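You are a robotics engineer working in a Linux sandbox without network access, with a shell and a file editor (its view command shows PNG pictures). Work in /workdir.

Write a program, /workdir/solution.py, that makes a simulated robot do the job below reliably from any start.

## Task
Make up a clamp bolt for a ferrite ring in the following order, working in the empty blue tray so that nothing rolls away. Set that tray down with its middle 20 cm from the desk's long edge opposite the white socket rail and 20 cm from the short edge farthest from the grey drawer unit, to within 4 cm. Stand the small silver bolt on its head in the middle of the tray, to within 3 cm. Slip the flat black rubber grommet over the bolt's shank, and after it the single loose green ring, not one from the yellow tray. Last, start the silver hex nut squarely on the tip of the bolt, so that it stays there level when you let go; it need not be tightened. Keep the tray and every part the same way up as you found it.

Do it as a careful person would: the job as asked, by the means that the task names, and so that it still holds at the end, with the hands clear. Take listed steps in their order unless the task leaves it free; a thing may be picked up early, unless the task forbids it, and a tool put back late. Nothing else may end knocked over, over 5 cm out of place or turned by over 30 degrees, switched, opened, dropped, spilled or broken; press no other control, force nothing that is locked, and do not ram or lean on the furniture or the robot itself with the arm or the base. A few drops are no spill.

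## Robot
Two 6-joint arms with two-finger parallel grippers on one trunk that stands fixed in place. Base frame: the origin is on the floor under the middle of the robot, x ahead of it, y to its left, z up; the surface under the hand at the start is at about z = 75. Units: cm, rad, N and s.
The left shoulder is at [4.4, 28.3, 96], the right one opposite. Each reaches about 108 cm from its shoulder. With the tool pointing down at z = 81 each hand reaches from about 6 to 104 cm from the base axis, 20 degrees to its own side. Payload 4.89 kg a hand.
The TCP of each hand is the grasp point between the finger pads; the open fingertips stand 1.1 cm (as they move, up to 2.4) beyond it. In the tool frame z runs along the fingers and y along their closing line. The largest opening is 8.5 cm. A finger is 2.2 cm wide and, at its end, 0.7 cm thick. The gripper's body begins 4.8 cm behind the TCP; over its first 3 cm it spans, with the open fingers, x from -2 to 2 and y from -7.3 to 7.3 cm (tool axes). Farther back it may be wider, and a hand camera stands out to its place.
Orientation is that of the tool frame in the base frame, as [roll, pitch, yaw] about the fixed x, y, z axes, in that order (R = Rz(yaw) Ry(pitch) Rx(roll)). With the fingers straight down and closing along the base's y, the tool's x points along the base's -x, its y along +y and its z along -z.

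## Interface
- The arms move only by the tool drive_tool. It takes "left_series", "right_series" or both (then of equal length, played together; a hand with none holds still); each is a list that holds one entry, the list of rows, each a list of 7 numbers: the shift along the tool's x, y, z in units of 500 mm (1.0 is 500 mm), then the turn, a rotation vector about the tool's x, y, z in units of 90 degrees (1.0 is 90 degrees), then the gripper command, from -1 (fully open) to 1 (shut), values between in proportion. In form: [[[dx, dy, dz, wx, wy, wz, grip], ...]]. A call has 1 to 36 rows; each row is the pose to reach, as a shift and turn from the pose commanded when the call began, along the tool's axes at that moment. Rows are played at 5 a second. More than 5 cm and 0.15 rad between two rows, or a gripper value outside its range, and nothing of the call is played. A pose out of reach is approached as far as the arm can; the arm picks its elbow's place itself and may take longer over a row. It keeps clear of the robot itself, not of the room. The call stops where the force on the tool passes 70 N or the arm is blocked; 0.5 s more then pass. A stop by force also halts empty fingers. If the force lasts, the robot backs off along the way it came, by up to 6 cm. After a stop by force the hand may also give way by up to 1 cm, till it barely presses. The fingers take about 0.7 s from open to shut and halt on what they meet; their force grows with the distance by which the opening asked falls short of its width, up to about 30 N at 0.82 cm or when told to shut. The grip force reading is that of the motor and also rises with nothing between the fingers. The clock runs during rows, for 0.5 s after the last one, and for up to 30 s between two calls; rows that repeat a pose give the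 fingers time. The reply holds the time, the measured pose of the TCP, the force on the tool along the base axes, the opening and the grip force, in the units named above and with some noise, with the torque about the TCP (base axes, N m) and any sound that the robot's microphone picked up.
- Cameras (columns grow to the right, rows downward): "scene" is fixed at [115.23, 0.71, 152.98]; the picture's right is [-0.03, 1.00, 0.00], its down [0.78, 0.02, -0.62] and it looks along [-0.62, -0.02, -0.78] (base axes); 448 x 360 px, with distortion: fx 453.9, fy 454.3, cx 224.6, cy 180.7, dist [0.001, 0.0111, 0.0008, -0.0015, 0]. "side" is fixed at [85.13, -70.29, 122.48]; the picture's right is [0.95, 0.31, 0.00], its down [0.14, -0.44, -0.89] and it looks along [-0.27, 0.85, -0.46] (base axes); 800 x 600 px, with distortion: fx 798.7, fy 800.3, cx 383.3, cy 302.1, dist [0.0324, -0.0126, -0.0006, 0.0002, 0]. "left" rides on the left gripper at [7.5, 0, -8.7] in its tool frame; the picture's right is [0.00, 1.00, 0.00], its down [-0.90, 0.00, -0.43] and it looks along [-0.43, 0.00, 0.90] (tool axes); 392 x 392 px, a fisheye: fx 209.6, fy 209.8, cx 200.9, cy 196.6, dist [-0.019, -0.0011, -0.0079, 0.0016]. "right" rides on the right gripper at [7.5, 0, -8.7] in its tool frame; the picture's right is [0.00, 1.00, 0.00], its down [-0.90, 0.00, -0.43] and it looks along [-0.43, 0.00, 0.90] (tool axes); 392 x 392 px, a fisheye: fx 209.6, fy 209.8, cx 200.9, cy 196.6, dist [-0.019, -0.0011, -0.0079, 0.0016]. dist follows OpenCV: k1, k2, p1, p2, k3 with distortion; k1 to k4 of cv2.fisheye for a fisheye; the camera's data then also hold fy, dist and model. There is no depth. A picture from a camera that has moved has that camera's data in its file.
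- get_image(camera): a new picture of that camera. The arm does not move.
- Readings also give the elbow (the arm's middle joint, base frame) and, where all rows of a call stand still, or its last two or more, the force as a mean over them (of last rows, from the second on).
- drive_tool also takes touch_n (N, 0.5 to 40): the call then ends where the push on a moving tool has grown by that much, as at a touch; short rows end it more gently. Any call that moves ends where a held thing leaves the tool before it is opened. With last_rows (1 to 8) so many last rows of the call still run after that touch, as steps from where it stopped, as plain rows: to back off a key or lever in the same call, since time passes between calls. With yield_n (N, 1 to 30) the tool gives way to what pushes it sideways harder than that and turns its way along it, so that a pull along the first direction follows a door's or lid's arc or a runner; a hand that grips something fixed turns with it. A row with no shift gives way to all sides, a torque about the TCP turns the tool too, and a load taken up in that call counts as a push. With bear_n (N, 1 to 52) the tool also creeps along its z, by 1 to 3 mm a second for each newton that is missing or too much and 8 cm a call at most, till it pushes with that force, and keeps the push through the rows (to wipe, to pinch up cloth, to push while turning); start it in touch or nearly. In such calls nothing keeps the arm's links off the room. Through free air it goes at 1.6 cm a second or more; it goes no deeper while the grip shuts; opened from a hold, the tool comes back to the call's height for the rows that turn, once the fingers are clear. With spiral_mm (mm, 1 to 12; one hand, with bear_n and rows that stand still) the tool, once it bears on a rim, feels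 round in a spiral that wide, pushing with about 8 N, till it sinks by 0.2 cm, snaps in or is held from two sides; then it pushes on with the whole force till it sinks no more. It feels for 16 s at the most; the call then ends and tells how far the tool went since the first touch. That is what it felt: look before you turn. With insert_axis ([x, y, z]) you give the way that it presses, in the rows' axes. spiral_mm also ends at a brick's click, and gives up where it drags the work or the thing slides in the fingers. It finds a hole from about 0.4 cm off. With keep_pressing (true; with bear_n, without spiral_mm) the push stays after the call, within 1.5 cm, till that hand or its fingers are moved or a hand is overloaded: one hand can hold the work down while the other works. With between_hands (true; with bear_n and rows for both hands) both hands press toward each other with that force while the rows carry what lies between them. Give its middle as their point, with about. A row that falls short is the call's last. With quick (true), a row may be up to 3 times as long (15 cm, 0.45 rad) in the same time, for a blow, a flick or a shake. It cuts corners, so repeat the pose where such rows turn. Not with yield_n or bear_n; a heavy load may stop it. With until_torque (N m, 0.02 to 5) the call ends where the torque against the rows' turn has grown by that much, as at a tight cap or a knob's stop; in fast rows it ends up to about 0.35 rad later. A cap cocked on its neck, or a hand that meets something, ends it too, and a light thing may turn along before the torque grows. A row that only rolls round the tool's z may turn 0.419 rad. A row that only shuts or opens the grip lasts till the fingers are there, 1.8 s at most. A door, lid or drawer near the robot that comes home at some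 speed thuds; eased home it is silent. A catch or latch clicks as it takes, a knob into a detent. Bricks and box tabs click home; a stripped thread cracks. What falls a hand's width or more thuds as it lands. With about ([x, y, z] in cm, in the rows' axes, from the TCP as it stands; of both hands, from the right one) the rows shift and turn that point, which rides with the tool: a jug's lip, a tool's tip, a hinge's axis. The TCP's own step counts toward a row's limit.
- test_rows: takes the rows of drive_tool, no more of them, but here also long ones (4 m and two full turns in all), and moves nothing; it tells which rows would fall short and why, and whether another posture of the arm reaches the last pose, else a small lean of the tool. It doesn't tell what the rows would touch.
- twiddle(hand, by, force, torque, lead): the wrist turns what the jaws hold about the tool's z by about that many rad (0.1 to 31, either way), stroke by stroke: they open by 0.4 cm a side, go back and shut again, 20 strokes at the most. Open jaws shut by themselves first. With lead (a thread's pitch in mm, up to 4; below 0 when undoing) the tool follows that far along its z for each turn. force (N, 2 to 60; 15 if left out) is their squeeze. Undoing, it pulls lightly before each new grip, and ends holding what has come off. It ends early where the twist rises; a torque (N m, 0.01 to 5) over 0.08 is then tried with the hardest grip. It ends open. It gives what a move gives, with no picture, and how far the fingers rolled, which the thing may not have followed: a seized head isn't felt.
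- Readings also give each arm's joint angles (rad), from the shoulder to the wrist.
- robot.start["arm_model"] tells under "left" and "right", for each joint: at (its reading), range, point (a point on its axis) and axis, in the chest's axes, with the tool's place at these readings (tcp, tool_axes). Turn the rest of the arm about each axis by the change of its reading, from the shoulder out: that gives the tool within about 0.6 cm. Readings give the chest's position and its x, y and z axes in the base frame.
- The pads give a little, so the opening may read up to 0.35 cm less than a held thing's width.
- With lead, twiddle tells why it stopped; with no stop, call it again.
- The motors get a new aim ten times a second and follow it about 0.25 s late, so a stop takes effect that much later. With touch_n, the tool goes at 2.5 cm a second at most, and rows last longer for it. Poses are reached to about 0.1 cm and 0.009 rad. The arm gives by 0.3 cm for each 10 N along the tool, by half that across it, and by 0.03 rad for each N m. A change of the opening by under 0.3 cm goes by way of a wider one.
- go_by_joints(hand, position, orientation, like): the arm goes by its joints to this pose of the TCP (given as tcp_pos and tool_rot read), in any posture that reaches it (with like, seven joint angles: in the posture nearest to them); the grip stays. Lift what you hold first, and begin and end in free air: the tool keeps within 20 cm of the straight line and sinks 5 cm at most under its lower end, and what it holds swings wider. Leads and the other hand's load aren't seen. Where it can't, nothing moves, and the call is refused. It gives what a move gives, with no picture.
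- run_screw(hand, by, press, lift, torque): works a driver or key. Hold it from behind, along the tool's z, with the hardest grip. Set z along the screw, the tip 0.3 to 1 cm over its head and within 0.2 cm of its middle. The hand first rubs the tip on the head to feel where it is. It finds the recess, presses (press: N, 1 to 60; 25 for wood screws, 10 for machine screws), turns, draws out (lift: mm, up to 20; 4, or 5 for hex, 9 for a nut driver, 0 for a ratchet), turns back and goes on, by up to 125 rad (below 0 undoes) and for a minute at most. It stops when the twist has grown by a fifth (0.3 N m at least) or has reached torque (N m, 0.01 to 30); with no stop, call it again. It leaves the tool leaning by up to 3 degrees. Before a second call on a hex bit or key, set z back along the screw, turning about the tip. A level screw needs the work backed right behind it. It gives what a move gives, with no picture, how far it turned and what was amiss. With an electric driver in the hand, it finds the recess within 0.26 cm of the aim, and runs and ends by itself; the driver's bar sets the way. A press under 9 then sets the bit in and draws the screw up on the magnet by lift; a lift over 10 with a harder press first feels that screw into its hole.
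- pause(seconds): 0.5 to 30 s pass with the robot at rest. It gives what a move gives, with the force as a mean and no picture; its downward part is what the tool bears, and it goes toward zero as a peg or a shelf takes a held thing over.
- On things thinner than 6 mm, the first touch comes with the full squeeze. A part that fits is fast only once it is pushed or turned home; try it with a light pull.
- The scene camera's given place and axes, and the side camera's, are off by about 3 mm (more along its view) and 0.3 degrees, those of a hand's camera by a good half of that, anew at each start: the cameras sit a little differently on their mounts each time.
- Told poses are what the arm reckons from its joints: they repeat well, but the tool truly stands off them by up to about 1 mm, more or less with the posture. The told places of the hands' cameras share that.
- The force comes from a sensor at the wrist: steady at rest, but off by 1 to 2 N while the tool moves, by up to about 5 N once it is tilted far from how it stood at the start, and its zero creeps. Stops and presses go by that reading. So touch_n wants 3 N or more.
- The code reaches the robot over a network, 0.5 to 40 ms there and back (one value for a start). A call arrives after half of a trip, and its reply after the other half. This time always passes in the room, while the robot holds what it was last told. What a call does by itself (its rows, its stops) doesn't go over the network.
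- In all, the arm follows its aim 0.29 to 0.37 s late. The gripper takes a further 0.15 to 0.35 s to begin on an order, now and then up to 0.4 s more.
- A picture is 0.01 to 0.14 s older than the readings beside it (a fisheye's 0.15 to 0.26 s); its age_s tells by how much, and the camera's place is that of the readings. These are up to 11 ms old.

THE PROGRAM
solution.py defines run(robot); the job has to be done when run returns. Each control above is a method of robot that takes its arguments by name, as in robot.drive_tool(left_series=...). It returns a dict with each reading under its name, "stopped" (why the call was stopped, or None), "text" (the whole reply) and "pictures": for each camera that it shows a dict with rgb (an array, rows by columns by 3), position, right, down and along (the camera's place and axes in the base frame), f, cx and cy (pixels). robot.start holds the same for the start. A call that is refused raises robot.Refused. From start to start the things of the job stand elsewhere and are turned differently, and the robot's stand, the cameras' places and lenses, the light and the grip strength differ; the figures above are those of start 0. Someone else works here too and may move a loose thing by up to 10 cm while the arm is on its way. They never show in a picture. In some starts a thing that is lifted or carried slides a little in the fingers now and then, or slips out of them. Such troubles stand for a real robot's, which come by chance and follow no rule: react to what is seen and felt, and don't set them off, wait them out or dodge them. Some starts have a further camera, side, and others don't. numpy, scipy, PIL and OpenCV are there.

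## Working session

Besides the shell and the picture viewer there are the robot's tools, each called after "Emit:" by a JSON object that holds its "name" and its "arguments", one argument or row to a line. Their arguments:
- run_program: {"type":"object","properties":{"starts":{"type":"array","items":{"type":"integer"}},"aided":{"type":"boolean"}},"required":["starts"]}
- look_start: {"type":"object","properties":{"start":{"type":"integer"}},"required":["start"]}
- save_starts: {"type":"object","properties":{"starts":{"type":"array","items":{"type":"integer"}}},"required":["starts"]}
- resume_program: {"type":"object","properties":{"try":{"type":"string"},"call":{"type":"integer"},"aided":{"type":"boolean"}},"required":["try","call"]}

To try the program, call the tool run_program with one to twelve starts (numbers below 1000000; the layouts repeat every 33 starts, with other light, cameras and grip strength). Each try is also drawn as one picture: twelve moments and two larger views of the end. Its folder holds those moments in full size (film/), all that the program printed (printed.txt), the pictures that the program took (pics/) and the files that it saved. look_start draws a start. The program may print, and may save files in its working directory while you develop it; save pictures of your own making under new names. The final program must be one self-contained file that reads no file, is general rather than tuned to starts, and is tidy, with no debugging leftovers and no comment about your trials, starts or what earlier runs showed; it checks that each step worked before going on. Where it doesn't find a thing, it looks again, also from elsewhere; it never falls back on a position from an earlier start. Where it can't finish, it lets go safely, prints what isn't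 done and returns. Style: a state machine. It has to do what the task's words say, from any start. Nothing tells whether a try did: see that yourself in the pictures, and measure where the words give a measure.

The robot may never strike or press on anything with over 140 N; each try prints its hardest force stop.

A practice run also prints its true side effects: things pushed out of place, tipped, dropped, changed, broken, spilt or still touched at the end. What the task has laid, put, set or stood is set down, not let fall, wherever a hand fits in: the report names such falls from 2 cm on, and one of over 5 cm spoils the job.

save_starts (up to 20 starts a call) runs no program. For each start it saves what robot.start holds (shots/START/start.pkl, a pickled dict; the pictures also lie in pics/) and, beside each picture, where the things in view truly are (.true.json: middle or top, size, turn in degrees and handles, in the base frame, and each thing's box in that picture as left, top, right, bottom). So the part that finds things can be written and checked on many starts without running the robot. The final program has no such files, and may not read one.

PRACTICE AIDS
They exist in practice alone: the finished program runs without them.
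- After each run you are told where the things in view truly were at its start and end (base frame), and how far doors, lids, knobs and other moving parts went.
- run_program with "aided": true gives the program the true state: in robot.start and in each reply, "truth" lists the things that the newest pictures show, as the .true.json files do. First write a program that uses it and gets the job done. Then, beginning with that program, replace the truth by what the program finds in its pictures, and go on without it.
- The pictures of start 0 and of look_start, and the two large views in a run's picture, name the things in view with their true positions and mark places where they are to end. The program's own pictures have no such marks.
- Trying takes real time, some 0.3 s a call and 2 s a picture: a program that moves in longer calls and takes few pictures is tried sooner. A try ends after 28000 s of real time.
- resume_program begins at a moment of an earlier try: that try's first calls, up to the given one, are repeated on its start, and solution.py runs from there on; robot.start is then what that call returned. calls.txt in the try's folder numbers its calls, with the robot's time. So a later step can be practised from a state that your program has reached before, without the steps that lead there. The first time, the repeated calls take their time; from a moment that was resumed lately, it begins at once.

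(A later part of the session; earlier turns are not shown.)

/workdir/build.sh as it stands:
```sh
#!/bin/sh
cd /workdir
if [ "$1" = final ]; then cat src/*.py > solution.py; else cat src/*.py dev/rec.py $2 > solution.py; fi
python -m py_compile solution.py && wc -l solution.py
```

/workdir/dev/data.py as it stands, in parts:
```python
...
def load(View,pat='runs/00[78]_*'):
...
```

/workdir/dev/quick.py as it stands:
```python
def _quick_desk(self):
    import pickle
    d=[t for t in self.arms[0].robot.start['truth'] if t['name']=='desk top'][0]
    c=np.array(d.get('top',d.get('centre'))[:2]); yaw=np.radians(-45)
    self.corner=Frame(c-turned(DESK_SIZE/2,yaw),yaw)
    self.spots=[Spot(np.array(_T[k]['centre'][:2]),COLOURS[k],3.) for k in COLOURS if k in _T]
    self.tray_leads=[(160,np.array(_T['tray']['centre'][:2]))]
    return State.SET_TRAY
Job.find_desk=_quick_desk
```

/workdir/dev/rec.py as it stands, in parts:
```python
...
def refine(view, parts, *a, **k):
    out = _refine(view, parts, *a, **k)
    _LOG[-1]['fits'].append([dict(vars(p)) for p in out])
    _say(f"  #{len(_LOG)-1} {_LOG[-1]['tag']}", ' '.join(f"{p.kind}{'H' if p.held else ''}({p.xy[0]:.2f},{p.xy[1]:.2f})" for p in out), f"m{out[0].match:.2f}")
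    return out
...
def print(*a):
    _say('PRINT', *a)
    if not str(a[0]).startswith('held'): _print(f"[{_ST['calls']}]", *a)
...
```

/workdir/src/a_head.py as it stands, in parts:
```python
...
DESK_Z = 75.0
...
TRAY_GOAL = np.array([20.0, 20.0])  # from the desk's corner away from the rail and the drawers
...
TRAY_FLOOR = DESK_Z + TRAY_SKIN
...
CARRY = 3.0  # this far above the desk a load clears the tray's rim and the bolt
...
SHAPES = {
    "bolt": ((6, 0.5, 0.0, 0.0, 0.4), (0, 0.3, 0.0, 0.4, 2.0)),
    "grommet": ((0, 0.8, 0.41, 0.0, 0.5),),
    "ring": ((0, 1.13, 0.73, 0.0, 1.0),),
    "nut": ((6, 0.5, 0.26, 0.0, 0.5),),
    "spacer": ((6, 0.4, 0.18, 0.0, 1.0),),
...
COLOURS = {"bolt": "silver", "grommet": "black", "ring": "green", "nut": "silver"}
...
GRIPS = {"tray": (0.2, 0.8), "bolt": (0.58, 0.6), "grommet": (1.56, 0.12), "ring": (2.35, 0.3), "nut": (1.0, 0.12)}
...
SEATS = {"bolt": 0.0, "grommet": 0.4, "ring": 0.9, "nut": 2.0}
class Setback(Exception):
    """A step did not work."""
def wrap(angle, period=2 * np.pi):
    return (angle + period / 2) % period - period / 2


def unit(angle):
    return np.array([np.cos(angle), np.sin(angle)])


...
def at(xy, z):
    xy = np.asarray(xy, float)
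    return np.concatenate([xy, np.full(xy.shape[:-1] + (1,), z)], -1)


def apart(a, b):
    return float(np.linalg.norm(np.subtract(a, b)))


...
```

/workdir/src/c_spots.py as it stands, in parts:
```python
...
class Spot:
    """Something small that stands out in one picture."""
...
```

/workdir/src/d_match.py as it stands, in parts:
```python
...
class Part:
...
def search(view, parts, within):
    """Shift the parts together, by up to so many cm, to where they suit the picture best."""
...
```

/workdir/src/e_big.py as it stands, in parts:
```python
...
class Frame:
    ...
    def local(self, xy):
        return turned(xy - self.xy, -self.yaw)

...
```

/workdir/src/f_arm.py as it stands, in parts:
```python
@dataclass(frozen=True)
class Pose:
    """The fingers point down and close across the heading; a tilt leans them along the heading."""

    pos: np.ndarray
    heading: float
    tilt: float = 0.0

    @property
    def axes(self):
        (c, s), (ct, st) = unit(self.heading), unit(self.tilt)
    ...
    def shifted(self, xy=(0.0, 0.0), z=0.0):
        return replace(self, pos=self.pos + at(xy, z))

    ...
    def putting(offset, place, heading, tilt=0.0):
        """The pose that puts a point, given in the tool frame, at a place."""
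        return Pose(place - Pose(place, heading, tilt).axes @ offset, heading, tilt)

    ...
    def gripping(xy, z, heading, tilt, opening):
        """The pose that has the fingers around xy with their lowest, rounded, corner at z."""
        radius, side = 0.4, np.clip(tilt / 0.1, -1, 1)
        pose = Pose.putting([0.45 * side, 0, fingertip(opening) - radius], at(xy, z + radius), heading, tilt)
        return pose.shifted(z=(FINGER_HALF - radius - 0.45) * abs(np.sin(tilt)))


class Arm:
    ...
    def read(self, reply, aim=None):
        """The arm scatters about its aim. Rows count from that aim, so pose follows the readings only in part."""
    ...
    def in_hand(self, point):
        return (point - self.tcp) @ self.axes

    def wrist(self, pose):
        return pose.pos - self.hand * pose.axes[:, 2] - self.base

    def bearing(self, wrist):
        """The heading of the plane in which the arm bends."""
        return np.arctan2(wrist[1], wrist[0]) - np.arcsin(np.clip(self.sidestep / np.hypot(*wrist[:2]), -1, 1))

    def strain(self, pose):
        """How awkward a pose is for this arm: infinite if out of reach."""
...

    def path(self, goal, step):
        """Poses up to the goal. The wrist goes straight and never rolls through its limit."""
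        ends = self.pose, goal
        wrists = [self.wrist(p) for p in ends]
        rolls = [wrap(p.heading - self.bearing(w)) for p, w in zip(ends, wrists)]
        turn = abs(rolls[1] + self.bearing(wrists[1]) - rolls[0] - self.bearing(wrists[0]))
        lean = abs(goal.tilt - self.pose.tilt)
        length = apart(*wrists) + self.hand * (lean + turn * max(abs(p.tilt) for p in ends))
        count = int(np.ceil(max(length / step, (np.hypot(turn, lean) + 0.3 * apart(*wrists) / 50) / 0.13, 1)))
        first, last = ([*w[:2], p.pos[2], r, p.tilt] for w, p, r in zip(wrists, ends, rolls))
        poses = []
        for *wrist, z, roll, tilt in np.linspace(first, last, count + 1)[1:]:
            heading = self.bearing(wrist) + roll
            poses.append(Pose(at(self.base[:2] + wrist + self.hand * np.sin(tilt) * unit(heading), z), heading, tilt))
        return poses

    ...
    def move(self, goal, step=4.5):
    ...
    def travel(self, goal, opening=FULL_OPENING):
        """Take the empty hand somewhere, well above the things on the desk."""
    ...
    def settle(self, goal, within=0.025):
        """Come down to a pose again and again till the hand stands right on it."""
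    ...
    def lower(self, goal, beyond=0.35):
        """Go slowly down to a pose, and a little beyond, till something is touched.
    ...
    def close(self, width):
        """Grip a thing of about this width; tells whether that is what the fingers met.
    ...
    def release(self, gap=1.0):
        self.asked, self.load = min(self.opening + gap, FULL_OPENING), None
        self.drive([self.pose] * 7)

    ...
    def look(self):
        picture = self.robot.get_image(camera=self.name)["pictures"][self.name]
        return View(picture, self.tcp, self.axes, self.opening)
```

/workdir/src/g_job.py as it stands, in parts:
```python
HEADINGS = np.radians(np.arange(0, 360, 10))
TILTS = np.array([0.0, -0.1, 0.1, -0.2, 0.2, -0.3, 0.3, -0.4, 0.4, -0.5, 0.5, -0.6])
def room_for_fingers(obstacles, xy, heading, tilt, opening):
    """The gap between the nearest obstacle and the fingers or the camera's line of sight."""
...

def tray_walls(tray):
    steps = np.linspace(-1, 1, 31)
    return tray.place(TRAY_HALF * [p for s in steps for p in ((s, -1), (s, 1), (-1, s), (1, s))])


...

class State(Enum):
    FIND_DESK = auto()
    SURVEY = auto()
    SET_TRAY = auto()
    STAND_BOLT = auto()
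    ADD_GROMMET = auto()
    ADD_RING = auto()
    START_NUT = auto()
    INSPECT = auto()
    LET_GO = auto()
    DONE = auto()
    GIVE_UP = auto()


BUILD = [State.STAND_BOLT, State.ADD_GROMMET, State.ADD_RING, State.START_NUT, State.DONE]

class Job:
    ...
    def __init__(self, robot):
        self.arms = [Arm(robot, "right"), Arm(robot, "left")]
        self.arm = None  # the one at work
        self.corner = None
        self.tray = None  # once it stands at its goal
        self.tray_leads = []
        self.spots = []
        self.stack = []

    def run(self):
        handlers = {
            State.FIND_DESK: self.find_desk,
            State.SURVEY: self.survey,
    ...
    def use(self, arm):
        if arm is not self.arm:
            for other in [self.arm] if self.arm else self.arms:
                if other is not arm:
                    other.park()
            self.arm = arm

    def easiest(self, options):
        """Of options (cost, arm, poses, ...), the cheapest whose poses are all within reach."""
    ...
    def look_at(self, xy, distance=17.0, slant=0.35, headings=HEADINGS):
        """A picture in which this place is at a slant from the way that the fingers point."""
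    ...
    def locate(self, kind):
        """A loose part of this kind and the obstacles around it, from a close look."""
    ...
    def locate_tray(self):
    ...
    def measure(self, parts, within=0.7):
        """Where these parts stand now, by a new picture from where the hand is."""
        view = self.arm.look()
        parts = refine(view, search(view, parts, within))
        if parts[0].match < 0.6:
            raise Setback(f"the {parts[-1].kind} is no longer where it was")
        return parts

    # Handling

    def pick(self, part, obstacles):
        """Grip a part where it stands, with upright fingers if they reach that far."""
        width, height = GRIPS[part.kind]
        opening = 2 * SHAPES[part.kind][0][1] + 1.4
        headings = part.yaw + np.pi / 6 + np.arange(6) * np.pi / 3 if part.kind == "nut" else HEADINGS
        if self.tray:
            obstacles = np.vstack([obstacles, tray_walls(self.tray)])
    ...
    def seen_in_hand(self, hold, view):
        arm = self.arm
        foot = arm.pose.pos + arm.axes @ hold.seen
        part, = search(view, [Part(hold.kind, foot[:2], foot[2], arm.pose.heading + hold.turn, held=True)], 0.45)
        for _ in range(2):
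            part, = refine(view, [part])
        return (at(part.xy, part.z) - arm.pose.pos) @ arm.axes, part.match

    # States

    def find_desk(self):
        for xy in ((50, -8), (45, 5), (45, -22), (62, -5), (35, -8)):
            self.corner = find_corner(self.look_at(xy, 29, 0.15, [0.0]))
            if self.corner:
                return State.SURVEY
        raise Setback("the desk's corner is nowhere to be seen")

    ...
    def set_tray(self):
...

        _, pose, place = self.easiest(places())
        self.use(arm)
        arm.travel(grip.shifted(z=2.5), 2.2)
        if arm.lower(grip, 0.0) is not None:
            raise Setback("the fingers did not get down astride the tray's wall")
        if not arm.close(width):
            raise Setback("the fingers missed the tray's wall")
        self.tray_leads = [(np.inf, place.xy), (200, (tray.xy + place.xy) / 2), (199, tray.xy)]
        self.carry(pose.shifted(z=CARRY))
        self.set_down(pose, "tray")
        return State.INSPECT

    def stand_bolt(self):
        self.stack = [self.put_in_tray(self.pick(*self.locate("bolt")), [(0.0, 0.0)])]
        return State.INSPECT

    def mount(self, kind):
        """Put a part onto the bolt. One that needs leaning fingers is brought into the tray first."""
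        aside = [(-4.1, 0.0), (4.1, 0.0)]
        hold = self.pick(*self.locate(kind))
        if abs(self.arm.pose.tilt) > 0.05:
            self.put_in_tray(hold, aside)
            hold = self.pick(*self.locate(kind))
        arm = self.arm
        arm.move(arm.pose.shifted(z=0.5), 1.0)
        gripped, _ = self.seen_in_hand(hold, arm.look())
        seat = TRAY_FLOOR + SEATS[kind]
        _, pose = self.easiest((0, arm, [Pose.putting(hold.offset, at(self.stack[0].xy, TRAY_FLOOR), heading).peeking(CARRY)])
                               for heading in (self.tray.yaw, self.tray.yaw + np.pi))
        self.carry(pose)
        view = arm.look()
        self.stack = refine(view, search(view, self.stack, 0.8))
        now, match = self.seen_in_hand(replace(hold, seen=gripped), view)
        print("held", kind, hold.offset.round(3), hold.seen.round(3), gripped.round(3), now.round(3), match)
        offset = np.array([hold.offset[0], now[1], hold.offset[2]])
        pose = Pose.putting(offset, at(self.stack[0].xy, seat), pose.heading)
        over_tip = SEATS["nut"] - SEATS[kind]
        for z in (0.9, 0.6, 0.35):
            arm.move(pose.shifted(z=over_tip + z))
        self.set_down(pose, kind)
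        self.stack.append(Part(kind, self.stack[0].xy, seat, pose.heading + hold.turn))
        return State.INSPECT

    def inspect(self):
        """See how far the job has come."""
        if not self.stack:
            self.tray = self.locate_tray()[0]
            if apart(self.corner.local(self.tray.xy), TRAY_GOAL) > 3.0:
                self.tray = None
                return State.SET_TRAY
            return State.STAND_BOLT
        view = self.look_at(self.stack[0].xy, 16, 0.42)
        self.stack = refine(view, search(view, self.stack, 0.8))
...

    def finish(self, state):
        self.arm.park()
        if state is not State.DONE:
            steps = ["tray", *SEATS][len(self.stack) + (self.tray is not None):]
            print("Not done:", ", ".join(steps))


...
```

View /workdir/runs/014_start0/film.png

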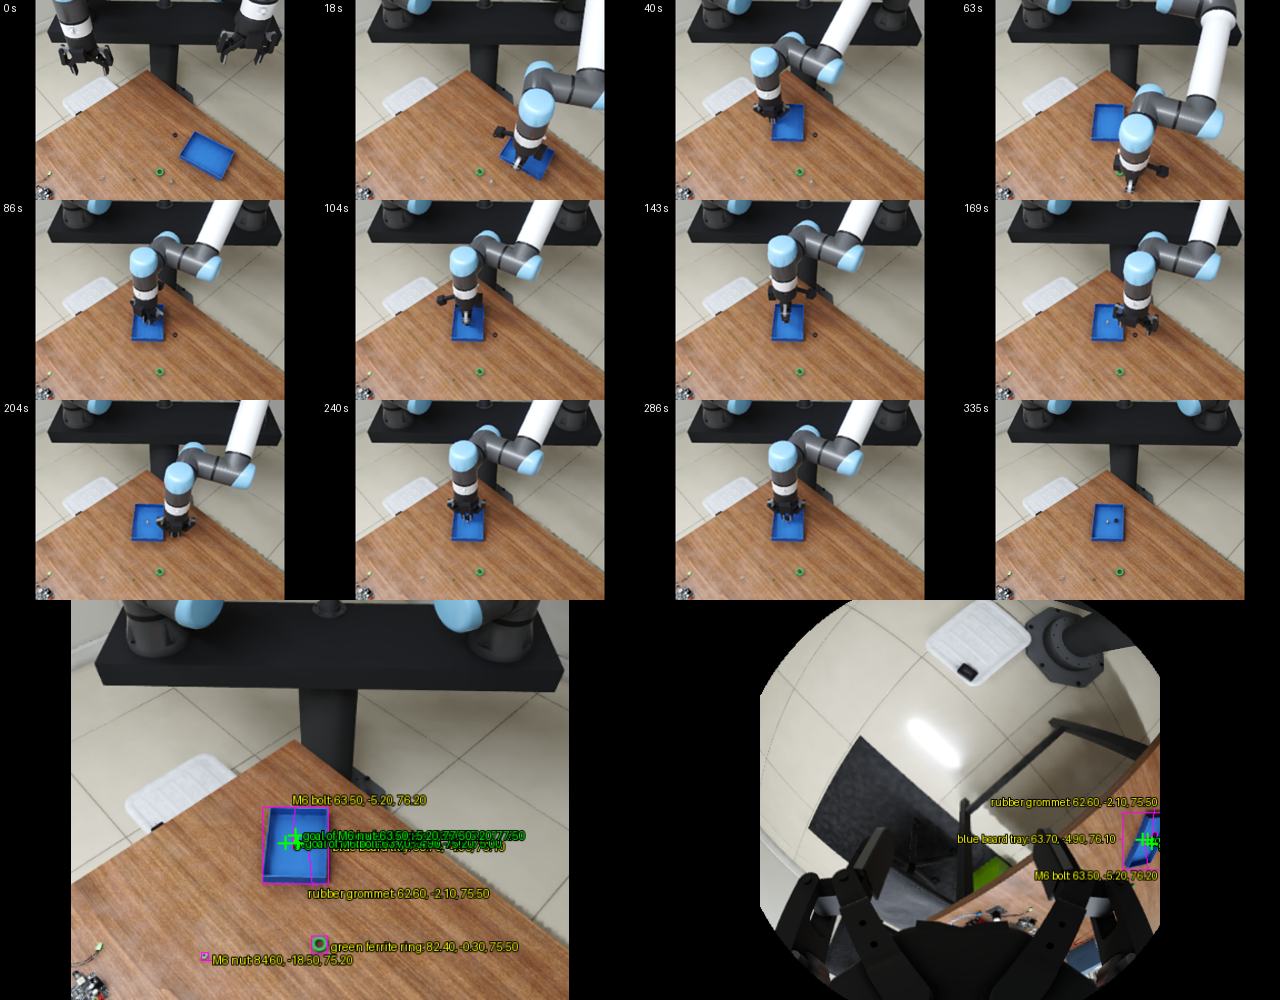

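```bash
cd /workdir
python - <<'E'
import json,glob,collections
c=collections.defaultdict(list)
for s in sorted(glob.glob('shots/*')):
    seen={}
    for x in glob.glob(s+'/pics/*.true.json'):
        d=json.load(open(x))
        for t in d:
            seen.setdefault(t['name'],t)
    desk=seen.get('desk top')
    for n,t in seen.items():
        p=t.get('centre',t.get('top'))
        if p and desk: 
            dc=desk.get('top',desk.get('centre'))
            c[n].append((round(p[0]-dc[0]+113.1),round(p[1]-dc[1]+21.2),p[2],t.get('size')))
import numpy as np
for n,v in c.items():
    a=np.array([x[:3] for x in v]); 
    if a[:,0].min()<112 and len(v)>3: print(n,len(v),a.min(0),a.max(0),v[0][3])
E
```

```text
Traceback (most recent call last):
  File "<stdin>", line 8, in <module>
TypeError: string indices must be integers, not 'str'
```

```bash
cd /workdir && python - <<'E'
import json,glob,collections
c=collections.defaultdict(list)
for s in sorted(glob.glob('shots/*')):
    seen={}
    for x in glob.glob(s+'/pics/*.true.json'):
        d=json.load(open(x))
        for t in (d if isinstance(d,list) else d['things']):
            seen.setdefault(t['name'],t)
    desk=seen.get('desk top')
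    for n,t in seen.items():
        p=t.get('centre',t.get('top'))
        if p and desk: 
            dc=desk.get('top',desk.get('centre'))
            c[n].append((round(p[0]-dc[0]+113.1),round(p[1]-dc[1]+21.2),p[2],t.get('size')))
import numpy as np
for n,v in c.items():
    a=np.array([x[:3] for x in v]); 
    if len(v)>3 and not any(k in n for k in ('lead','wire')): print(n,len(v),a.min(0),a.max(0),v[0][3])
E
```

```text
blue board tray 22 [53.   3.  76.1] [95.  38.  76.1] [15.0, 11.0, 2.2]
desk top 22 [113.  21.  75.] [113.  21.  75.] [154.0, 76.0]
M6 bolt 22 [ 50. -21.  76.] [95. 23. 76.] [1.1, 1.0, 2.0]
rubber grommet 22 [ 61.  -12.   75.2] [93.  25.  75.2] [1.6, 1.6, 0.5]
green ferrite ring 22 [ 52.  -30.   75.5] [92.  14.  75.5] [2.3, 2.3, 1.0]
M6 nut 22 [ 44.  -36.   75.2] [89.   2.  75.2] [1.1, 1.0, 0.5]
green plug 20 [ 76.  -36.   75.3] [ 76.  -35.   75.3] [0.8, 0.6, 1.1]
brass spacer 7 [ 77.  -10.   75.5] [86.   1.  75.5] [0.9, 0.8, 1.0]
driver dust cap 11 [ 81.  -37.   75.8] [ 81.  -37.   75.8] [0.9, 0.9, 1.1]
gate transformer board 19 [ 77.  -44.   76.4] [ 77.  -44.   76.4] [4.2, 4.1, 2.8]
driver board 15 [ 84. -35.  76.] [ 84. -35.  76.] [4.9, 4.8, 2.1]
power bridge board 8 [ 88.  -41.   77.8] [ 88.  -40.   77.8] [14.0, 5.9, 5.6]
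blue plug 10 [ 76. -49.  76.] [ 76. -49.  76.] [0.8, 0.6, 1.1]
pulse rate knob 5 [ 79.  -50.   76.2] [ 79.  -50.   76.2] None
pulse width knob 4 [ 80.  -51.   76.2] [ 80.  -51.   76.2] None
red pulse box 4 [ 82.  -49.   76.1] [ 82.  -49.   76.1] [4.3, 5.3, 2.3]
```

```bash
cd /workdir && python - <<'E'
s=open('src/g_job.py').read()
a=s.index("@dataclass(frozen=True)\nclass Hold:"); b=s.index("class State(Enum):")
s=s[:a]+'''@dataclass(frozen=True)
class Hold:
    """Something in the fingers."""

    kind: str
    offset: np.ndarray  # the middle of its foot, in the tool frame
    turn: float = 0.0  # its yaw from the hand's heading


'''+s[b:]
s=s.replace("        self.stack = []\n\n    def run","        self.stack = []\n        self.fitter = None  # the arm that builds the stack\n        self.hold = None\n\n    def run")
a=s.index("    # Handling"); b=s.index("    # States")
s=s[:a]+'''    def sight(self, parts):
        """Where these parts stand, seen from two opposite sides so that the camera's errors cancel."""
        place, arm = at(parts[0].xy, DESK_Z + 5.2), self.fitter
        _, pose = self.easiest((0, arm, [Pose(place, heading), Pose(place, heading + np.pi)]) for heading in HEADINGS)
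        self.use(arm)
        arm.travel(pose)
        first = self.measure(parts)
        arm.move(Pose(place, pose.heading + np.pi))
        return [replace(a, xy=(a.xy + b.xy) / 2) for a, b in zip(first, self.measure(parts))]

    # Handling

    def obstacles_with_tray(self, obstacles):
        stack = [p.xy + 1.1 * unit(a) for p in self.stack[:1] for a in HEADINGS]
        return np.vstack([obstacles, tray_walls(self.tray), *stack])

    def any_grip(self, part, obstacles):
        """The easiest grip on a part, with upright fingers if they reach that far."""
        opening, obstacles = wide_of(part.kind), self.obstacles_with_tray(obstacles)

        def options():
            for tilt, heading in product(TILTS, grip_headings(part)):
                pose = Pose.gripping(part.xy, part.z, heading, tilt, opening)
                crowding = max(1.2 - room_for_fingers(obstacles, part.xy, heading, tilt, opening), 0)
                cost = 0.7 * (tilt != 0) + abs(tilt) + max(tilt, 0) + 2 * crowding**2
                yield from ((cost, arm, [pose, pose.shifted(z=6)]) for arm in self.arms)

        arm, pose = self.easiest(options())
        return arm, pose, [0.0]

    def centring_grip(self, part, obstacles):
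        """Grips of the fitter from different sides, which leave a part right between the fingers.
        None where they are out of reach or have no room."""
        turns = np.radians([0, 60, 120] if part.kind == "nut" else [0, 90])
        room = np.linalg.norm(obstacles - part.xy, axis=1).min(initial=np.inf) - wide_of(part.kind) / 2
        options = [(0, self.fitter, [Pose.gripping(part.xy, part.z + z, heading + way * turn, 0.0, wide_of(part.kind))
                                     for z in (0, 6) for turn in turns], way * turns)
                   for heading, way in product(grip_headings(part), (1, -1))]
        options = [o for o in options if self.fitter.can_roll(o[2][:len(turns)]) and np.isfinite(self.fitter.strain(o[2][0]))]
        return self.easiest(options) if options and room > 1.5 else None

    def pick(self, part, arm, pose, turns):
        """Grip a part where it stands, once for each of these turns of the hand."""
        (width, height), opening = GRIPS[part.kind], wide_of(part.kind)
        self.use(arm)
        arm.travel(pose.shifted(z=CARRY + 0.4), opening + 2.5)
        if part.kind == "bolt" and self.stack:
            xy, level = self.measure(self.stack)[0].xy, self.feel_level
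            height += 0.5 * (len(self.stack) - 1)
            arm.asked = opening
            arm.move(Pose.gripping(xy, level + 2.6, pose.heading, 0.0, opening))
        else:
            xy = self.measure([part])[0].xy
            pose = Pose.gripping(xy, part.z, pose.heading, pose.tilt, opening)
            arm.asked = opening
            arm.move(pose.shifted(z=2.6))
            touch = arm.lower(pose)
            if touch is None or touch > 0.3:
                raise Setback(f"the fingers did not get down beside the {part.kind}")
            level = part.z + touch
            self.feel_level = level - part.z + TRAY_FLOOR
        for turn in turns:
            if turn:
                arm.release(opening - width)
            grip = Pose.gripping(xy, level + height, pose.heading + turn, pose.tilt, width)
            arm.move(grip.shifted(z=0.3))
            arm.move(grip)
            if not arm.close(width):
                raise Setback(f"the fingers closed on {arm.opening:.2f} cm, not on the {part.kind}")
            offset = arm.in_hand(at(xy, level)) * [1, 0, 1]
            xy = (arm.tcp + arm.axes @ offset)[:2]
        self.spots = [s for s in self.spots if apart(s.xy, part.xy) > 2.0]
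        self.hold = Hold(part.kind, offset, part.yaw - arm.pose.heading)
        return xy

    def carry(self, pose):
        """Lift the load clear of the desk and take it to this pose."""
        arm = self.arm
        arm.move(arm.pose.shifted(z=pose.pos[2] - arm.pose.pos[2]), 1.0)
        arm.move(pose, 2.5)

    def set_down(self, pose, slack):
        """Let go of the load once it is borne, if that is near enough to where it should be."""
        arm = self.arm
        touch = arm.lower(pose)
        if touch is None or touch > slack:
            raise Setback(f"the {self.hold.kind} did not come down onto its seat")
        self.leave()

    def leave(self):
        self.arm.release()
        self.hold = None
        self.arm.move(self.arm.pose.shifted(z=CARRY), 1.0)

    def put_in_tray(self, places):
        """Stand the held part on the tray's floor, at whichever place leaves most room."""
        arm, hold, obstacles = self.arm, self.hold, self.obstacles_with_tray(np.zeros((0, 2)))

        def options():
            for xy, heading in product(self.tray.place(places), HEADINGS):
                pose = Pose.putting(hold.offset, at(xy, TRAY_FLOOR), heading, arm.pose.tilt)
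                crowding = max(1.2 - room_for_fingers(obstacles, xy, heading, pose.tilt, arm.opening + 1.0), 0)
                yield 2 * crowding**2, arm, [pose, pose.shifted(z=CARRY)], xy

        _, pose, xy = self.easiest(options())
        self.carry(pose.shifted(z=CARRY))
        self.set_down(pose, 1.0)
        self.spots.append(Spot(xy, COLOURS[hold.kind], 3.0))
        return Part(hold.kind, xy, TRAY_FLOOR)

    def seen_in_hand(self):
        arm, hold, view = self.arm, self.hold, self.arm.look()
        foot = arm.tcp + arm.axes @ hold.offset
        part, = search(view, [Part(hold.kind, foot[:2], foot[2], arm.pose.heading + hold.turn, held=True)], 0.45)
        for _ in range(2):
            part, = refine(view, [part])
        return arm.in_hand(at(part.xy, part.z))[:2], part.match

'''+s[b:]
s=s.replace('''def tray_walls(tray):''','''def wide_of(kind):
    """The opening with which the fingers come down around a part."""
    return 2 * SHAPES[kind][0][1] + 1.2


def grip_headings(part):
    return part.yaw + np.pi / 6 + np.arange(6) * np.pi / 3 if part.kind == "nut" else HEADINGS


def tray_walls(tray):''')
s=s.replace('''        self.tray_leads = [(np.inf, place.xy)''','''        self.hold = Hold("tray", offset)
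        self.tray_leads = [(np.inf, place.xy)''').replace('self.set_down(pose, "tray")','self.set_down(pose, 1.0)')
a=s.index("    def stand_bolt"); b=s.index("    def finish")
s=s[:a]+'''    def stand_bolt(self):
        bolt, obstacles = self.locate("bolt")
        self.pick(bolt, *self.any_grip(bolt, obstacles))
        self.stack = [self.put_in_tray([(0.0, 0.0)])]
        return State.INSPECT

    def centre_bolt(self):
        bolt = self.stack[0]
        xy = self.pick(bolt, *self.centring_grip(bolt, np.zeros((0, 2))))
        self.leave()
        self.stack = [replace(p, xy=p.xy + xy - bolt.xy) for p in self.stack]
        self.axis = xy

    def mount(self, kind):
        """Put a part onto the bolt. One that can't be centred where it lies is brought into the tray first."""
        if kind != "nut":
            self.centre_bolt()
        print("held sight", kind, self.axis.round(2), [(100 * (p.xy - self.axis)).round() for p in self.sight(self.stack)])
        part, obstacles = self.locate(kind)
        grip = self.centring_grip(part, obstacles)
        if not grip:
            self.pick(part, *self.any_grip(part, obstacles))
            part = self.put_in_tray(ASIDE)
            grip = self.centring_grip(part, np.zeros((0, 2)))
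        self.pick(part, *grip)
        arm, hold, seat = self.arm, self.hold, TRAY_FLOOR + SEATS[kind]
        arm.move(arm.pose.shifted(z=0.5), 1.0)
        gripped, m0 = self.seen_in_hand()
        _, pose = self.easiest((0, arm, [Pose.putting(hold.offset, at(self.axis, seat), h)]) for h in self.tray.yaw + np.array([0, np.pi]))
        over_tip = pose.shifted(z=SEATS["nut"] - SEATS[kind] + 0.35)
        self.carry(over_tip.shifted(z=1.0))
        now, m1 = self.seen_in_hand()
        print("held", kind, hold.offset.round(2), (gripped - hold.offset[:2]).round(2), (now - gripped).round(2), round(m0, 2), round(m1, 2))
        arm.settle(over_tip)
        self.set_down(pose, 0.2)
        self.stack.append(Part(kind, self.axis, seat, pose.heading + hold.turn))
        if kind == "nut":
            print("held sight", "end", self.axis.round(2), [(100 * (p.xy - self.axis)).round() for p in self.sight(self.stack)])
        return State.INSPECT

    def inspect(self):
        """See how far the job has come."""
        if not self.stack:
            self.tray = self.locate_tray()[0]
            if apart(self.corner.local(self.tray.xy), TRAY_GOAL) > 3.0:
                self.tray = None
                return State.SET_TRAY
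            self.fitter = min(self.arms, key=lambda arm: apart(arm.base[:2], self.tray.xy))
            return State.STAND_BOLT
        view = self.look_at(self.stack[0].xy, 16, 0.42)
        self.stack = refine(view, search(view, self.stack, 0.8))
        return BUILD[len(self.stack)]

    def let_go(self):
        """Set down whatever is held, clear of the stack, and take the hand away."""
        arm = self.arm
        if self.hold and arm.load is None:
            self.spots.append(Spot(arm.tcp[:2], COLOURS.get(self.hold.kind), 3.0))
        elif self.hold and self.stack and self.hold.kind != "bolt":
            self.put_in_tray(ASIDE)
            return State.INSPECT
        elif self.hold:
            arm.lower(arm.pose.shifted(z=DESK_Z + 2.0 - arm.pose.pos[2]), 0.0)
        self.leave()
        return State.INSPECT if self.corner else State.FIND_DESK

'''+s[b:]
s=s.replace("BUILD = [","ASIDE = [(-4.2, 0.0), (4.2, 0.0)]  # places in the tray beside the stack\nBUILD = [")
open('src/g_job.py','w').write(s)
s=open('src/f_arm.py').read()
s=s.replace('''    def path(self, goal, step):''','''    def can_roll(self, poses):
        """Whether the wrist gets from each of these headings to the next by the short way."""
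        rolls = [wrap(p.heading - self.bearing(self.wrist(p))) for p in poses]
        return max(np.abs(rolls)) < 2.7 and np.all(np.abs(np.diff(rolls)) < np.pi)

    def path(self, goal, step):''')
open('src/f_arm.py','w').write(s)
E
./build.sh dev dev/quick.py
```

```text
1081 solution.py
```

Emit:
{"name": "run_program", "arguments": {
  "starts": [12,0],
  "aided": true
}}

```text
start 12: the program ran to its end; ended at 479 s after 213 calls; force stops 0; side effects: nut tipped; picture: runs/015_start12/film.png
truly, at the start (base frame, cm): blue board tray middle [70.9, 21.4, 76.1], turned 161.0 degrees; desk top top [113.1, 21.2, 75.0], turned -135.0 degrees; M6 bolt middle [81.0, 9.1, 76.0], turned -59.0 degrees; blue board tray top [70.9, 21.4, 75.2], turned 161.0 degrees; rubber grommet middle [89.7, -11.5, 75.2], turned -88.0 degrees; green ferrite ring middle [75.3, 8.1, 75.5], turned 139.0 degrees; M6 nut middle [75.6, -20.4, 75.2], turned 137.0 degrees; green plug middle [76.5, -35.4, 75.3], turned -98.0 degrees; transformer wire middle [78.5, -39.5, 75.3]; transformer wire middle [78.8, -39.5, 75.3]; gate transformer board middle [76.8, -44.4, 76.4], turned 40.0 degrees; driver board middle [83.8, -35.0, 76.0], turned 47.0 degrees; blue plug middle [76.2, -48.8, 76.0], turned -131.0 degrees; brass spacer middle [81.3, -4.9, 75.5], turned -135.0 degrees; 4A gate lead plug middle [88.0, -31.8, 75.3], turned -155.0 degrees; power bridge board middle [88.3, -40.6, 77.8], turned 45.0 degrees
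truly, at the end (base frame, cm): blue board tray middle [56.6, -7.1, 76.1], turned 142.0 degrees; desk top top [113.1, 21.2, 75.0], turned -135.0 degrees; M6 bolt middle [56.4, -6.5, 76.2], turned -85.0 degrees; blue board tray top [56.6, -7.1, 75.2], turned 142.0 degrees; rubber grommet middle [56.3, -6.5, 75.9], turned -170.0 degrees; green ferrite ring middle [56.2, -6.5, 76.6], turned -61.0 degrees; M6 nut middle [56.0, -6.4, 77.4], turned 27.0 degrees; blue plug middle [76.2, -48.8, 76.0], turned -131.0 degrees; gate transformer board middle [76.8, -44.4, 76.4], turned 40.0 degrees; green plug middle [76.5, -35.4, 75.3], turned -98.0 degrees; transformer wire middle [78.5, -39.5, 75.3]; transformer wire middle [78.8, -39.5, 75.3]; red pulse box middle [82.5, -49.2, 76.1], turned 45.0 degrees; feedback sense lead middle [82.7, -53.0, 75.5]; overcurrent sense lead middle [82.8, -52.6, 75.5]
truly, parts that move: pulse rate knob turns from 0 (shut) to 270 (open) degrees: 0 at the start, 0 to 0 on the way, 0 at the end; bench supply voltage knob turns from 0 (shut) to 270 (open) degrees: 0 at the start, 0 to 0 on the way, 0 at the end; bench supply current limit knob turns from 0 (shut) to 270 (open) degrees: 135 at the start, 135 to 135 on the way, 135 at the end; bench supply power button slides from 0 (shut) to 2 (open) mm: -0 at the start, -0 to -0 on the way, -0 at the end; phase switch slides from 0 (shut) to 2 (open) mm: 0 at the start, 0 to 0 on the way, 0 at the end
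calls 213 pics 34 cpu 13

start 0: the program ran to its end; ended at 1354 s after 611 calls; force stops 0; side effects: none; picture: runs/015_start0/film.png
truly, at the start (base frame, cm): blue board tray middle [76.2, 15.3, 76.1], turned -121.0 degrees; desk top top [120.2, 21.2, 75.0], turned -135.0 degrees; M6 bolt middle [85.6, 3.4, 76.0], turned 61.0 degrees; blue board tray top [76.2, 15.3, 75.2], turned -121.0 degrees; rubber grommet middle [68.4, 4.8, 75.2], turned -36.0 degrees; green ferrite ring middle [82.4, -0.3, 75.5], turned -39.0 degrees; M6 nut middle [84.6, -18.5, 75.2], turned 61.0 degrees; green plug middle [83.6, -35.4, 75.3], turned -98.0 degrees; brass spacer middle [84.8, -8.6, 75.5], turned -135.0 degrees; transformer wire middle [85.6, -39.5, 75.3]; transformer wire middle [85.9, -39.5, 75.3]; driver dust cap middle [88.3, -37.3, 75.8], turned -43.0 degrees; gate transformer board middle [83.8, -44.4, 76.4], turned 40.0 degrees; driver board middle [90.8, -35.0, 76.0], turned 47.0 degrees; power bridge board middle [95.4, -40.6, 77.8], turned 45.0 degrees
truly, at the end (base frame, cm): blue board tray middle [63.8, -4.8, 76.1], turned 179.0 degrees; desk top top [120.2, 21.2, 75.0], turned -135.0 degrees; M6 bolt middle [61.8, -5.4, 76.2], turned 137.0 degrees; blue board tray top [63.8, -4.8, 75.2], turned 179.0 degrees; rubber grommet middle [68.4, 4.8, 75.2], turned -36.0 degrees; green ferrite ring middle [82.4, -0.3, 75.5], turned -39.0 degrees; M6 nut middle [84.6, -18.5, 75.2], turned 61.0 degrees; blue plug middle [83.3, -48.8, 76.0], turned -131.0 degrees
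truly, parts that move: bench supply voltage knob turns from 0 (shut) to 270 (open) degrees: 0 at the start, 0 to 0 on the way, 0 at the end; bench supply current limit knob turns from 0 (shut) to 270 (open) degrees: 135 at the start, 135 to 135 on the way, 135 at the end; bench supply power button slides from 0 (shut) to 2 (open) mm: -0 at the start, -0 to -0 on the way, -0 at the end; pulse rate knob turns from 0 (shut) to 270 (open) degrees: 0 at the start, 0 to 0 on the way, 0 at the end; yellow-ringed fibre plug's bayonet sleeve turns from 90 (shut) to 0 (open) degrees: 0 at the start, 0 to 0 on the way, 0 at the end; pulse width knob turns from 0 (shut) to 270 (open) degrees: 0 at the start, 0 to 0 on the way, 0 at the end; kit tester function knob turns from 0 (shut) to 270 (open) degrees: 0 at the start, 0 to 0 on the way, 0 at the end; kit tester power button slides from 0 (shut) to 2 (open) mm: -0 at the start, -0 to -0 on the way, -0 at the end
[121] ADD_GROMMET: it is out of reach
[214] ADD_GROMMET: it is out of reach
[298] ADD_GROMMET: it is out of reach
[409] ADD_GROMMET: the grommet is nowhere to be seen
[512] ADD_GROMMET: it is out of reach
[604] ADD_GROMMET: it is out of reach
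[611] Not done: grommet, ring, nut
calls 611 pics 213 cpu 86
```

```bash
cd /workdir && cut -c1-210 runs/015_start12/trace.txt; echo; head -60 runs/015_start0/trace.txt | cut -c1-200
```

```text
[9 20s] lower left None err [ 0.01 -0.  ] F[-0.1, 0.6, 1.2] h-0.34 t-0.00
[10 27s] close True w0.19 gf30.1
[13 38s] lower left 0.05 err [-0.07  0.04] F[0.2, 0.6, 1.7] h-0.69 t-0.00
[15 42s] set_tray () -> INSPECT b(81.0,9.1,76.0) g(89.7,-11.5,75.2) n(75.6,-20.4,75.2) r(75.3,8.1,75.5) t(56.4,-7.0,76.1)
[22 50s] inspect () -> STAND_BOLT b(81.0,9.1,76.0) g(89.7,-11.5,75.2) n(75.6,-20.4,75.2) r(75.3,8.1,75.5) t(56.4,-7.0,76.1)
[24 52s]   #5 stand_bolt/locate/look_at bolt(81.17,8.93) m0.95
[24 52s]   #5 stand_bolt/locate/look_at nut(81.19,8.95) m0.81
[27 56s]   #6 stand_bolt/pick/measure bolt(81.24,9.00) m0.94
[29 62s] lower left 0.07 err [ 0.   -0.03] F[0.4, 0.2, 1.7] h-0.00 t0.00
[32 72s] close True w0.55 gf33.7
[35 82s] lower left 0.1 err [ 0.08 -0.03] F[0.4, 0.7, 1.8] h-0.52 t-0.00
[37 86s] stand_bolt () -> INSPECT b(56.3,-6.9,76.2) g(89.7,-11.5,75.2) n(75.6,-20.4,75.2) r(75.3,8.1,75.5) t(56.4,-7.0,76.1)
[41 91s]   #7 inspect/look_at bolt(56.45,-7.05) m0.95
[41 91s] inspect () -> ADD_GROMMET b(56.3,-6.9,76.2) g(89.7,-11.5,75.2) n(75.6,-20.4,75.2) r(75.3,8.1,75.5) t(56.4,-7.0,76.1)
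[46 102s]   #8 centre_bolt/pick/measure bolt(56.26,-6.65) m0.89
[50 118s] close True w0.6 gf9.5
[54 133s] close True w0.6 gf34.2
[60 142s]   #9 mount/sight/measure bolt(56.08,-6.90) m0.90
[62 148s]   #10 mount/sight/measure bolt(56.37,-6.42) m0.85
[62 148s] PRINT held sight grommet [56.2  -6.67] [array([2., 1.])]
[65 153s]   #11 mount/locate/look_at grommet(89.77,-11.17) m0.95
[65 153s]   #11 mount/locate/look_at nut(89.64,-11.09) m0.92
[68 157s]   #12 mount/pick/measure grommet(89.71,-11.16) m0.93
[70 162s] lower right -0.01 err [ 0.04 -0.03] F[-0.5, 0.0, 1.2] h-0.70 t-0.00
[73 171s] close True w1.56 gf20.6
[77 185s] close True w1.51 gf20.7
[79 186s]   #13 mount/seen_in_hand grommetH(89.49,-11.18) m0.91
[79 186s]   #13 mount/seen_in_hand grommetH(89.49,-11.18) m0.90
[82 192s]   #14 mount/seen_in_hand grommetH(56.26,-6.55) m0.90
[82 192s]   #14 mount/seen_in_hand grommetH(56.26,-6.55) m0.89
[82 192s] PRINT held grommet [-0.01  0.    2.54] [0.13 0.17] [-0.02  0.05] 0.9 0.89
[92 209s] lower right 0.04 err [0.04 0.02] F[0.3, 0.0, 2.0] h-0.69 t-0.00
[94 213s] mount ('grommet',) -> INSPECT b(56.2,-6.7,76.2) g(56.2,-6.7,75.9) n(75.6,-20.4,75.2) r(75.3,8.1,75.5) t(56.4,-7.0,76.1)
[98 219s]   #15 inspect/look_at bolt(56.06,-6.49) grommet(56.01,-6.49) m0.97
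[98 219s] inspect () -> ADD_RING b(56.2,-6.7,76.2) g(56.2,-6.7,75.9) n(75.6,-20.4,75.2) r(75.3,8.1,75.5) t(56.4,-7.0,76.1)
[102 225s]   #16 centre_bolt/pick/measure bolt(56.09,-6.40) grommet(56.12,-6.40) m0.90
[106 236s] close True w0.6 gf33.6
[110 250s] close True w0.55 gf33.4
[116 260s]   #17 mount/sight/measure bolt(55.96,-6.52) grommet(55.98,-6.58) m0.97
[118 266s]   #18 mount/sight/measure bolt(56.29,-6.22) grommet(56.29,-6.26) m0.91
[118 266s] PRINT held sight ring [56.08 -6.41] [array([4., 4.]), array([ 5., -2.])]
[121 272s]   #19 mount/locate/look_at ring(75.13,8.29) m0.91
[121 272s]   #19 mount/locate/look_at spacer(75.26,8.50) m0.85
[124 276s]   #20 mount/pick/measure ring(75.10,8.06) m0.91
[126 282s] lower right -0.01 err [0.06 0.02] F[0.1, 0.9, 0.7] h1.22 t0.00
[129 291s] close True w2.35 gf19.9
[132 302s] lower right 0.04 err [ 0.05 -0.04] F[-0.5, 0.9, 1.2] h-0.35 t0.01
[138 310s]   #21 mount/pick/measure ring(59.86,-9.53) m0.93
[140 316s] lower right 0.05 err [0.02 0.  ] F[-0.5, 0.1, 1.8] h-0.35 t0.00
[143 325s] close True w2.35 gf19.8
[147 338s] close True w2.35 gf20.2
[149 340s]   #22 mount/seen_in_hand ringH(59.77,-9.58) m0.63
[149 340s]   #22 mount/seen_in_hand ringH(59.76,-9.59) m0.62
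[152 346s]   #23 mount/seen_in_hand ringH(56.28,-6.23) m0.83
[152 346s]   #23 mount/seen_in_hand ringH(56.28,-6.23) m0.83
[152 346s] PRINT held ring [-0.06 -0.    2.71] [0.07 0.06] [-0.11  0.15] 0.62 0.83
[158 357s] lower right 0.01 err [0.04 0.04] F[-0.1, 0.5, 2.0] h-0.68 t-0.01
[160 361s] mount ('ring',) -> INSPECT b(56.4,-6.5,76.2) g(56.3,-6.5,75.9) n(75.6,-20.4,75.2) r(56.2,-6.5,76.6) t(56.6,-7.1,76.1)
[164 366s]   #24 inspect/look_at bolt(56.24,-6.31) grommet(56.36,-6.27) ring(56.07,-6.31) m0.97
[164 366s] inspect () -> START_NUT b(56.4,-6.5,76.2) g(56.3,-6.5,75.9) n(75.6,-20.4,75.2) r(56.2,-6.5,76.6) t(56.6,-7.1,76.1)
[168 374s]   #25 mount/sight/measure bolt(56.48,-6.30) grommet(56.90,-6.38) ring(56.31,-6.23) m0.91
[170 381s]   #26 mount/sight/measure bolt(56.18,-6.66) grommet(56.46,-6.53) ring(56.13,-6.65) m0.91
[170 381s] PRINT held sight nut [56.08 -6.41] [array([25., -8.]), array([60., -5.]), array([14., -3.])]
[173 388s]   #27 mount/locate/look_at bolt(75.45,-20.20) m0.75
[173 388s]   #27 mount/locate/look_at nut(75.48,-20.20) m0.81
[176 392s]   #28 mount/pick/measure nut(75.65,-20.13) m0.82
[178 398s] lower right -0.02 err [0.06 0.05] F[-0.7, 0.4, 0.4] h-0.74 t-0.00
[181 407s] close True w1.01 gf20.7
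[185 419s] close True w1.01 gf22.9
[189 432s] close True w1.01 gf20.4
[191 434s]   #29 mount/seen_in_hand nutH(75.49,-20.23) m0.75
[191 434s]   #29 mount/seen_in_hand nutH(75.49,-20.23) m0.74
[194 440s]   #30 mount/seen_in_hand nutH(56.25,-6.13) m0.74
[194 440s]   #30 mount/seen_in_hand nutH(56.25,-6.14) m0.72
[194 440s] PRINT held nut [-0.01 -0.    2.54] [0.06 0.09] [-0.04  0.1 ] 0.74 0.72
[200 450s] lower right 0.05 err [0.03 0.04] F[-0.1, 0.6, 1.6] h-0.69 t-0.00
[205 457s]   #31 mount/sight/measure bolt(56.50,-6.20) grommet(56.75,-6.03) ring(56.30,-6.21) nut(56.19,-6.39) m0.91
[207 464s]   #32 mount/sight/measure bolt(56.14,-6.54) grommet(56.40,-6.46) ring(56.12,-6.63) nut(56.14,-6.80) m0.91
[207 464s] PRINT held sight end [56.08 -6.41] [array([23.,  3.]), array([49., 16.]), array([13., -2.]), array([  8., -19.])]
[207 464s] mount ('nut',) -> INSPECT b(56.4,-6.5,76.2) g(56.3,-6.5,75.9) n(56.0,-6.4,77.4,T48) r(56.2,-6.5,76.6) t(56.6,-7.1,76.1)
[211 472s]   #33 inspect/look_at bolt(56.00,-6.37) grommet(56.46,-6.46) ring(55.97,-6.36) nut(55.97,-6.53) m0.91
[211 472s] inspect () -> DONE b(56.4,-6.5,76.2) g(56.3,-6.5,75.9) n(56.0,-6.4,77.4,T48) r(56.2,-6.5,76.6) t(56.6,-7.1,76.1)

[9 22s] lower left None err [ 0.02 -0.  ] F[0.2, 0.6, 0.4] h1.03 t0.00
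[10 29s] close True w0.2 gf23.8
[13 40s] lower left 0.0 err [0.05 0.05] F[-0.1, 0.6, 1.0] h-0.01 t0.00
[15 44s] set_tray () -> INSPECT b(85.6,3.4,76.0) g(68.4,4.8,75.2) n(84.6,-18.5,75.2) r(82.4,-0.3,75.5) t(63.8,-4.8,76.1)
[18 48s] inspect () -> STAND_BOLT b(85.6,3.4,76.0) g(68.4,4.8,75.2) n(84.6,-18.5,75.2) r(82.4,-0.3,75.5) t(63.8,-4.8,76.1)
[20 51s]   #3 stand_bolt/locate/look_at bolt(85.58,3.18) m0.91
[20 51s]   #3 stand_bolt/locate/look_at nut(86.15,3.41) m0.66
[23 58s]   #4 stand_bolt/pick/measure bolt(85.55,3.47) m0.94
[25 63s] lower left 0.0 err [0.05 0.03] F[0.2, 0.7, 0.9] h-1.75 t-0.00
[28 78s] close True w0.56 gf8.5
[31 88s] lower left 0.05 err [0.01 0.01] F[0.7, 0.5, 1.1] h-0.52 t-0.00
[33 92s] stand_bolt () -> INSPECT b(63.8,-4.9,76.2) g(68.4,4.8,75.2) n(84.6,-18.5,75.2) r(82.4,-0.3,75.5) t(63.8,-4.8,76.1)
[37 97s]   #5 inspect/look_at bolt(63.68,-4.98) m0.93
[37 97s] inspect () -> ADD_GROMMET b(63.8,-4.9,76.2) g(68.4,4.8,75.2) n(84.6,-18.5,75.2) r(82.4,-0.3,75.5) t(63.8,-4.8,76.1)
[42 108s]   #6 centre_bolt/pick/measure bolt(63.44,-5.00) m0.96
[46 119s] close True w0.56 gf28.2
[50 133s] close True w0.56 gf28.1
[56 143s]   #7 mount/sight/measure bolt(63.56,-5.21) m0.91
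[58 149s]   #8 mount/sight/measure bolt(63.19,-4.83) m0.96
[58 149s] PRINT held sight grommet [63.42 -5.04] [array([-4.,  2.])]
[61 155s]   #9 mount/locate/look_at bolt(68.13,4.49) m0.81
[61 155s]   #9 mount/locate/look_at grommet(68.29,4.56) m0.78
[61 155s]   #9 mount/locate/look_at nut(68.32,4.69) m0.80
[63 158s]   #10 mount/locate/look_at spacer(84.62,-8.80) m0.98
[89 213s]   #22 mount/locate/look_at bolt(68.13,4.50) m0.80
[89 213s]   #22 mount/locate/look_at grommet(68.27,4.56) m0.76
[89 213s]   #22 mount/locate/look_at nut(68.11,4.47) m0.78
[92 220s]   #23 mount/locate/look_at nut(103.48,-40.26) m0.72
[95 228s]   #24 mount/locate/look_at bolt(90.02,-34.69) m0.75
[95 228s]   #24 mount/locate/look_at nut(90.00,-34.68) m0.74
[97 230s]   #25 mount/locate/look_at bolt(84.37,-44.84) m0.75
[97 230s]   #25 mount/locate/look_at nut(84.45,-44.85) m0.72
[99 232s]   #26 mount/locate/look_at bolt(88.02,-37.84) m0.82
[99 232s]   #26 mount/locate/look_at nut(89.10,-36.29) m0.75
[101 234s]   #27 mount/locate/look_at bolt(89.46,-34.47) m0.75
[101 234s]   #27 mount/locate/look_at nut(90.23,-34.49) m0.74
[121 285s]   #36 mount/locate/look_at bolt(68.17,4.40) m0.79
[121 285s]   #36 mount/locate/look_at grommet(68.31,4.51) m0.77
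[121 285s]   #36 mount/locate/look_at nut(68.14,4.42) m0.76
[121 285s] PRINT ADD_GROMMET: it is out of reach
[123 289s] let_go () -> INSPECT b(63.4,-5.0,76.2) g(68.4,4.8,75.2) n(84.6,-18.5,75.2) r(82.4,-0.3,75.5) t(63.8,-4.8,76.1)
[126 293s]   #37 inspect/look_at bolt(63.21,-5.26) m0.97
[126 293s] inspect () -> ADD_GROMMET b(63.4,-5.0,76.2) g(68.4,4.8,75.2) n(84.6,-18.5,75.2) r(82.4,-0.3,75.5) t(63.8,-4.8,76.1)
[130 298s]   #38 centre_bolt/pick/measure bolt(63.10,-5.09) m0.95
[134 314s] close True w0.56 gf8.9
[138 329s] close True w0.56 gf27.9
[144 338s]   #39 mount/sight/measure bolt(63.26,-5.39) m0.90
[146 345s]   #40 mount/sight/measure bolt(62.88,-4.90) m0.94
[146 345s] PRINT held sight grommet [63.15 -5.1 ] [array([-8., -5.])]
[149 350s]   #41 mount/locate/look_at bolt(68.09,4.46) m0.82
[149 350s]   #41 mount/locate/look_at grommet(68.24,4.54) m0.82
[149 350s]   #41 mount/locate/look_at nut(68.28,4.67) m0.85
[175 405s]   #53 mount/locate/look_at bolt(68.11,4.50) m0.82
[175 405s]   #53 mount/locate/look_at grommet(68.27,4.55) m0.77
[175 405s]   #53 mount/locate/look_at nut(68.33,4.65) m0.84
[177 408s]   #54 mount/locate/look_at spacer(84.61,-8.83) m0.98
[180 415s]   #55 mount/locate/look_at bolt(105.00,-41.07) m0.72
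[180 415s]   #55 mount/locate/look_at nut(105.16,-41.10) m0.40
[183 423s]   #56 mount/locate/look_at bolt(83.40,-44.58) m0.74
[183 423s]   #56 mount/locate/look_at nut(84.48,-44.84) m0.72
```

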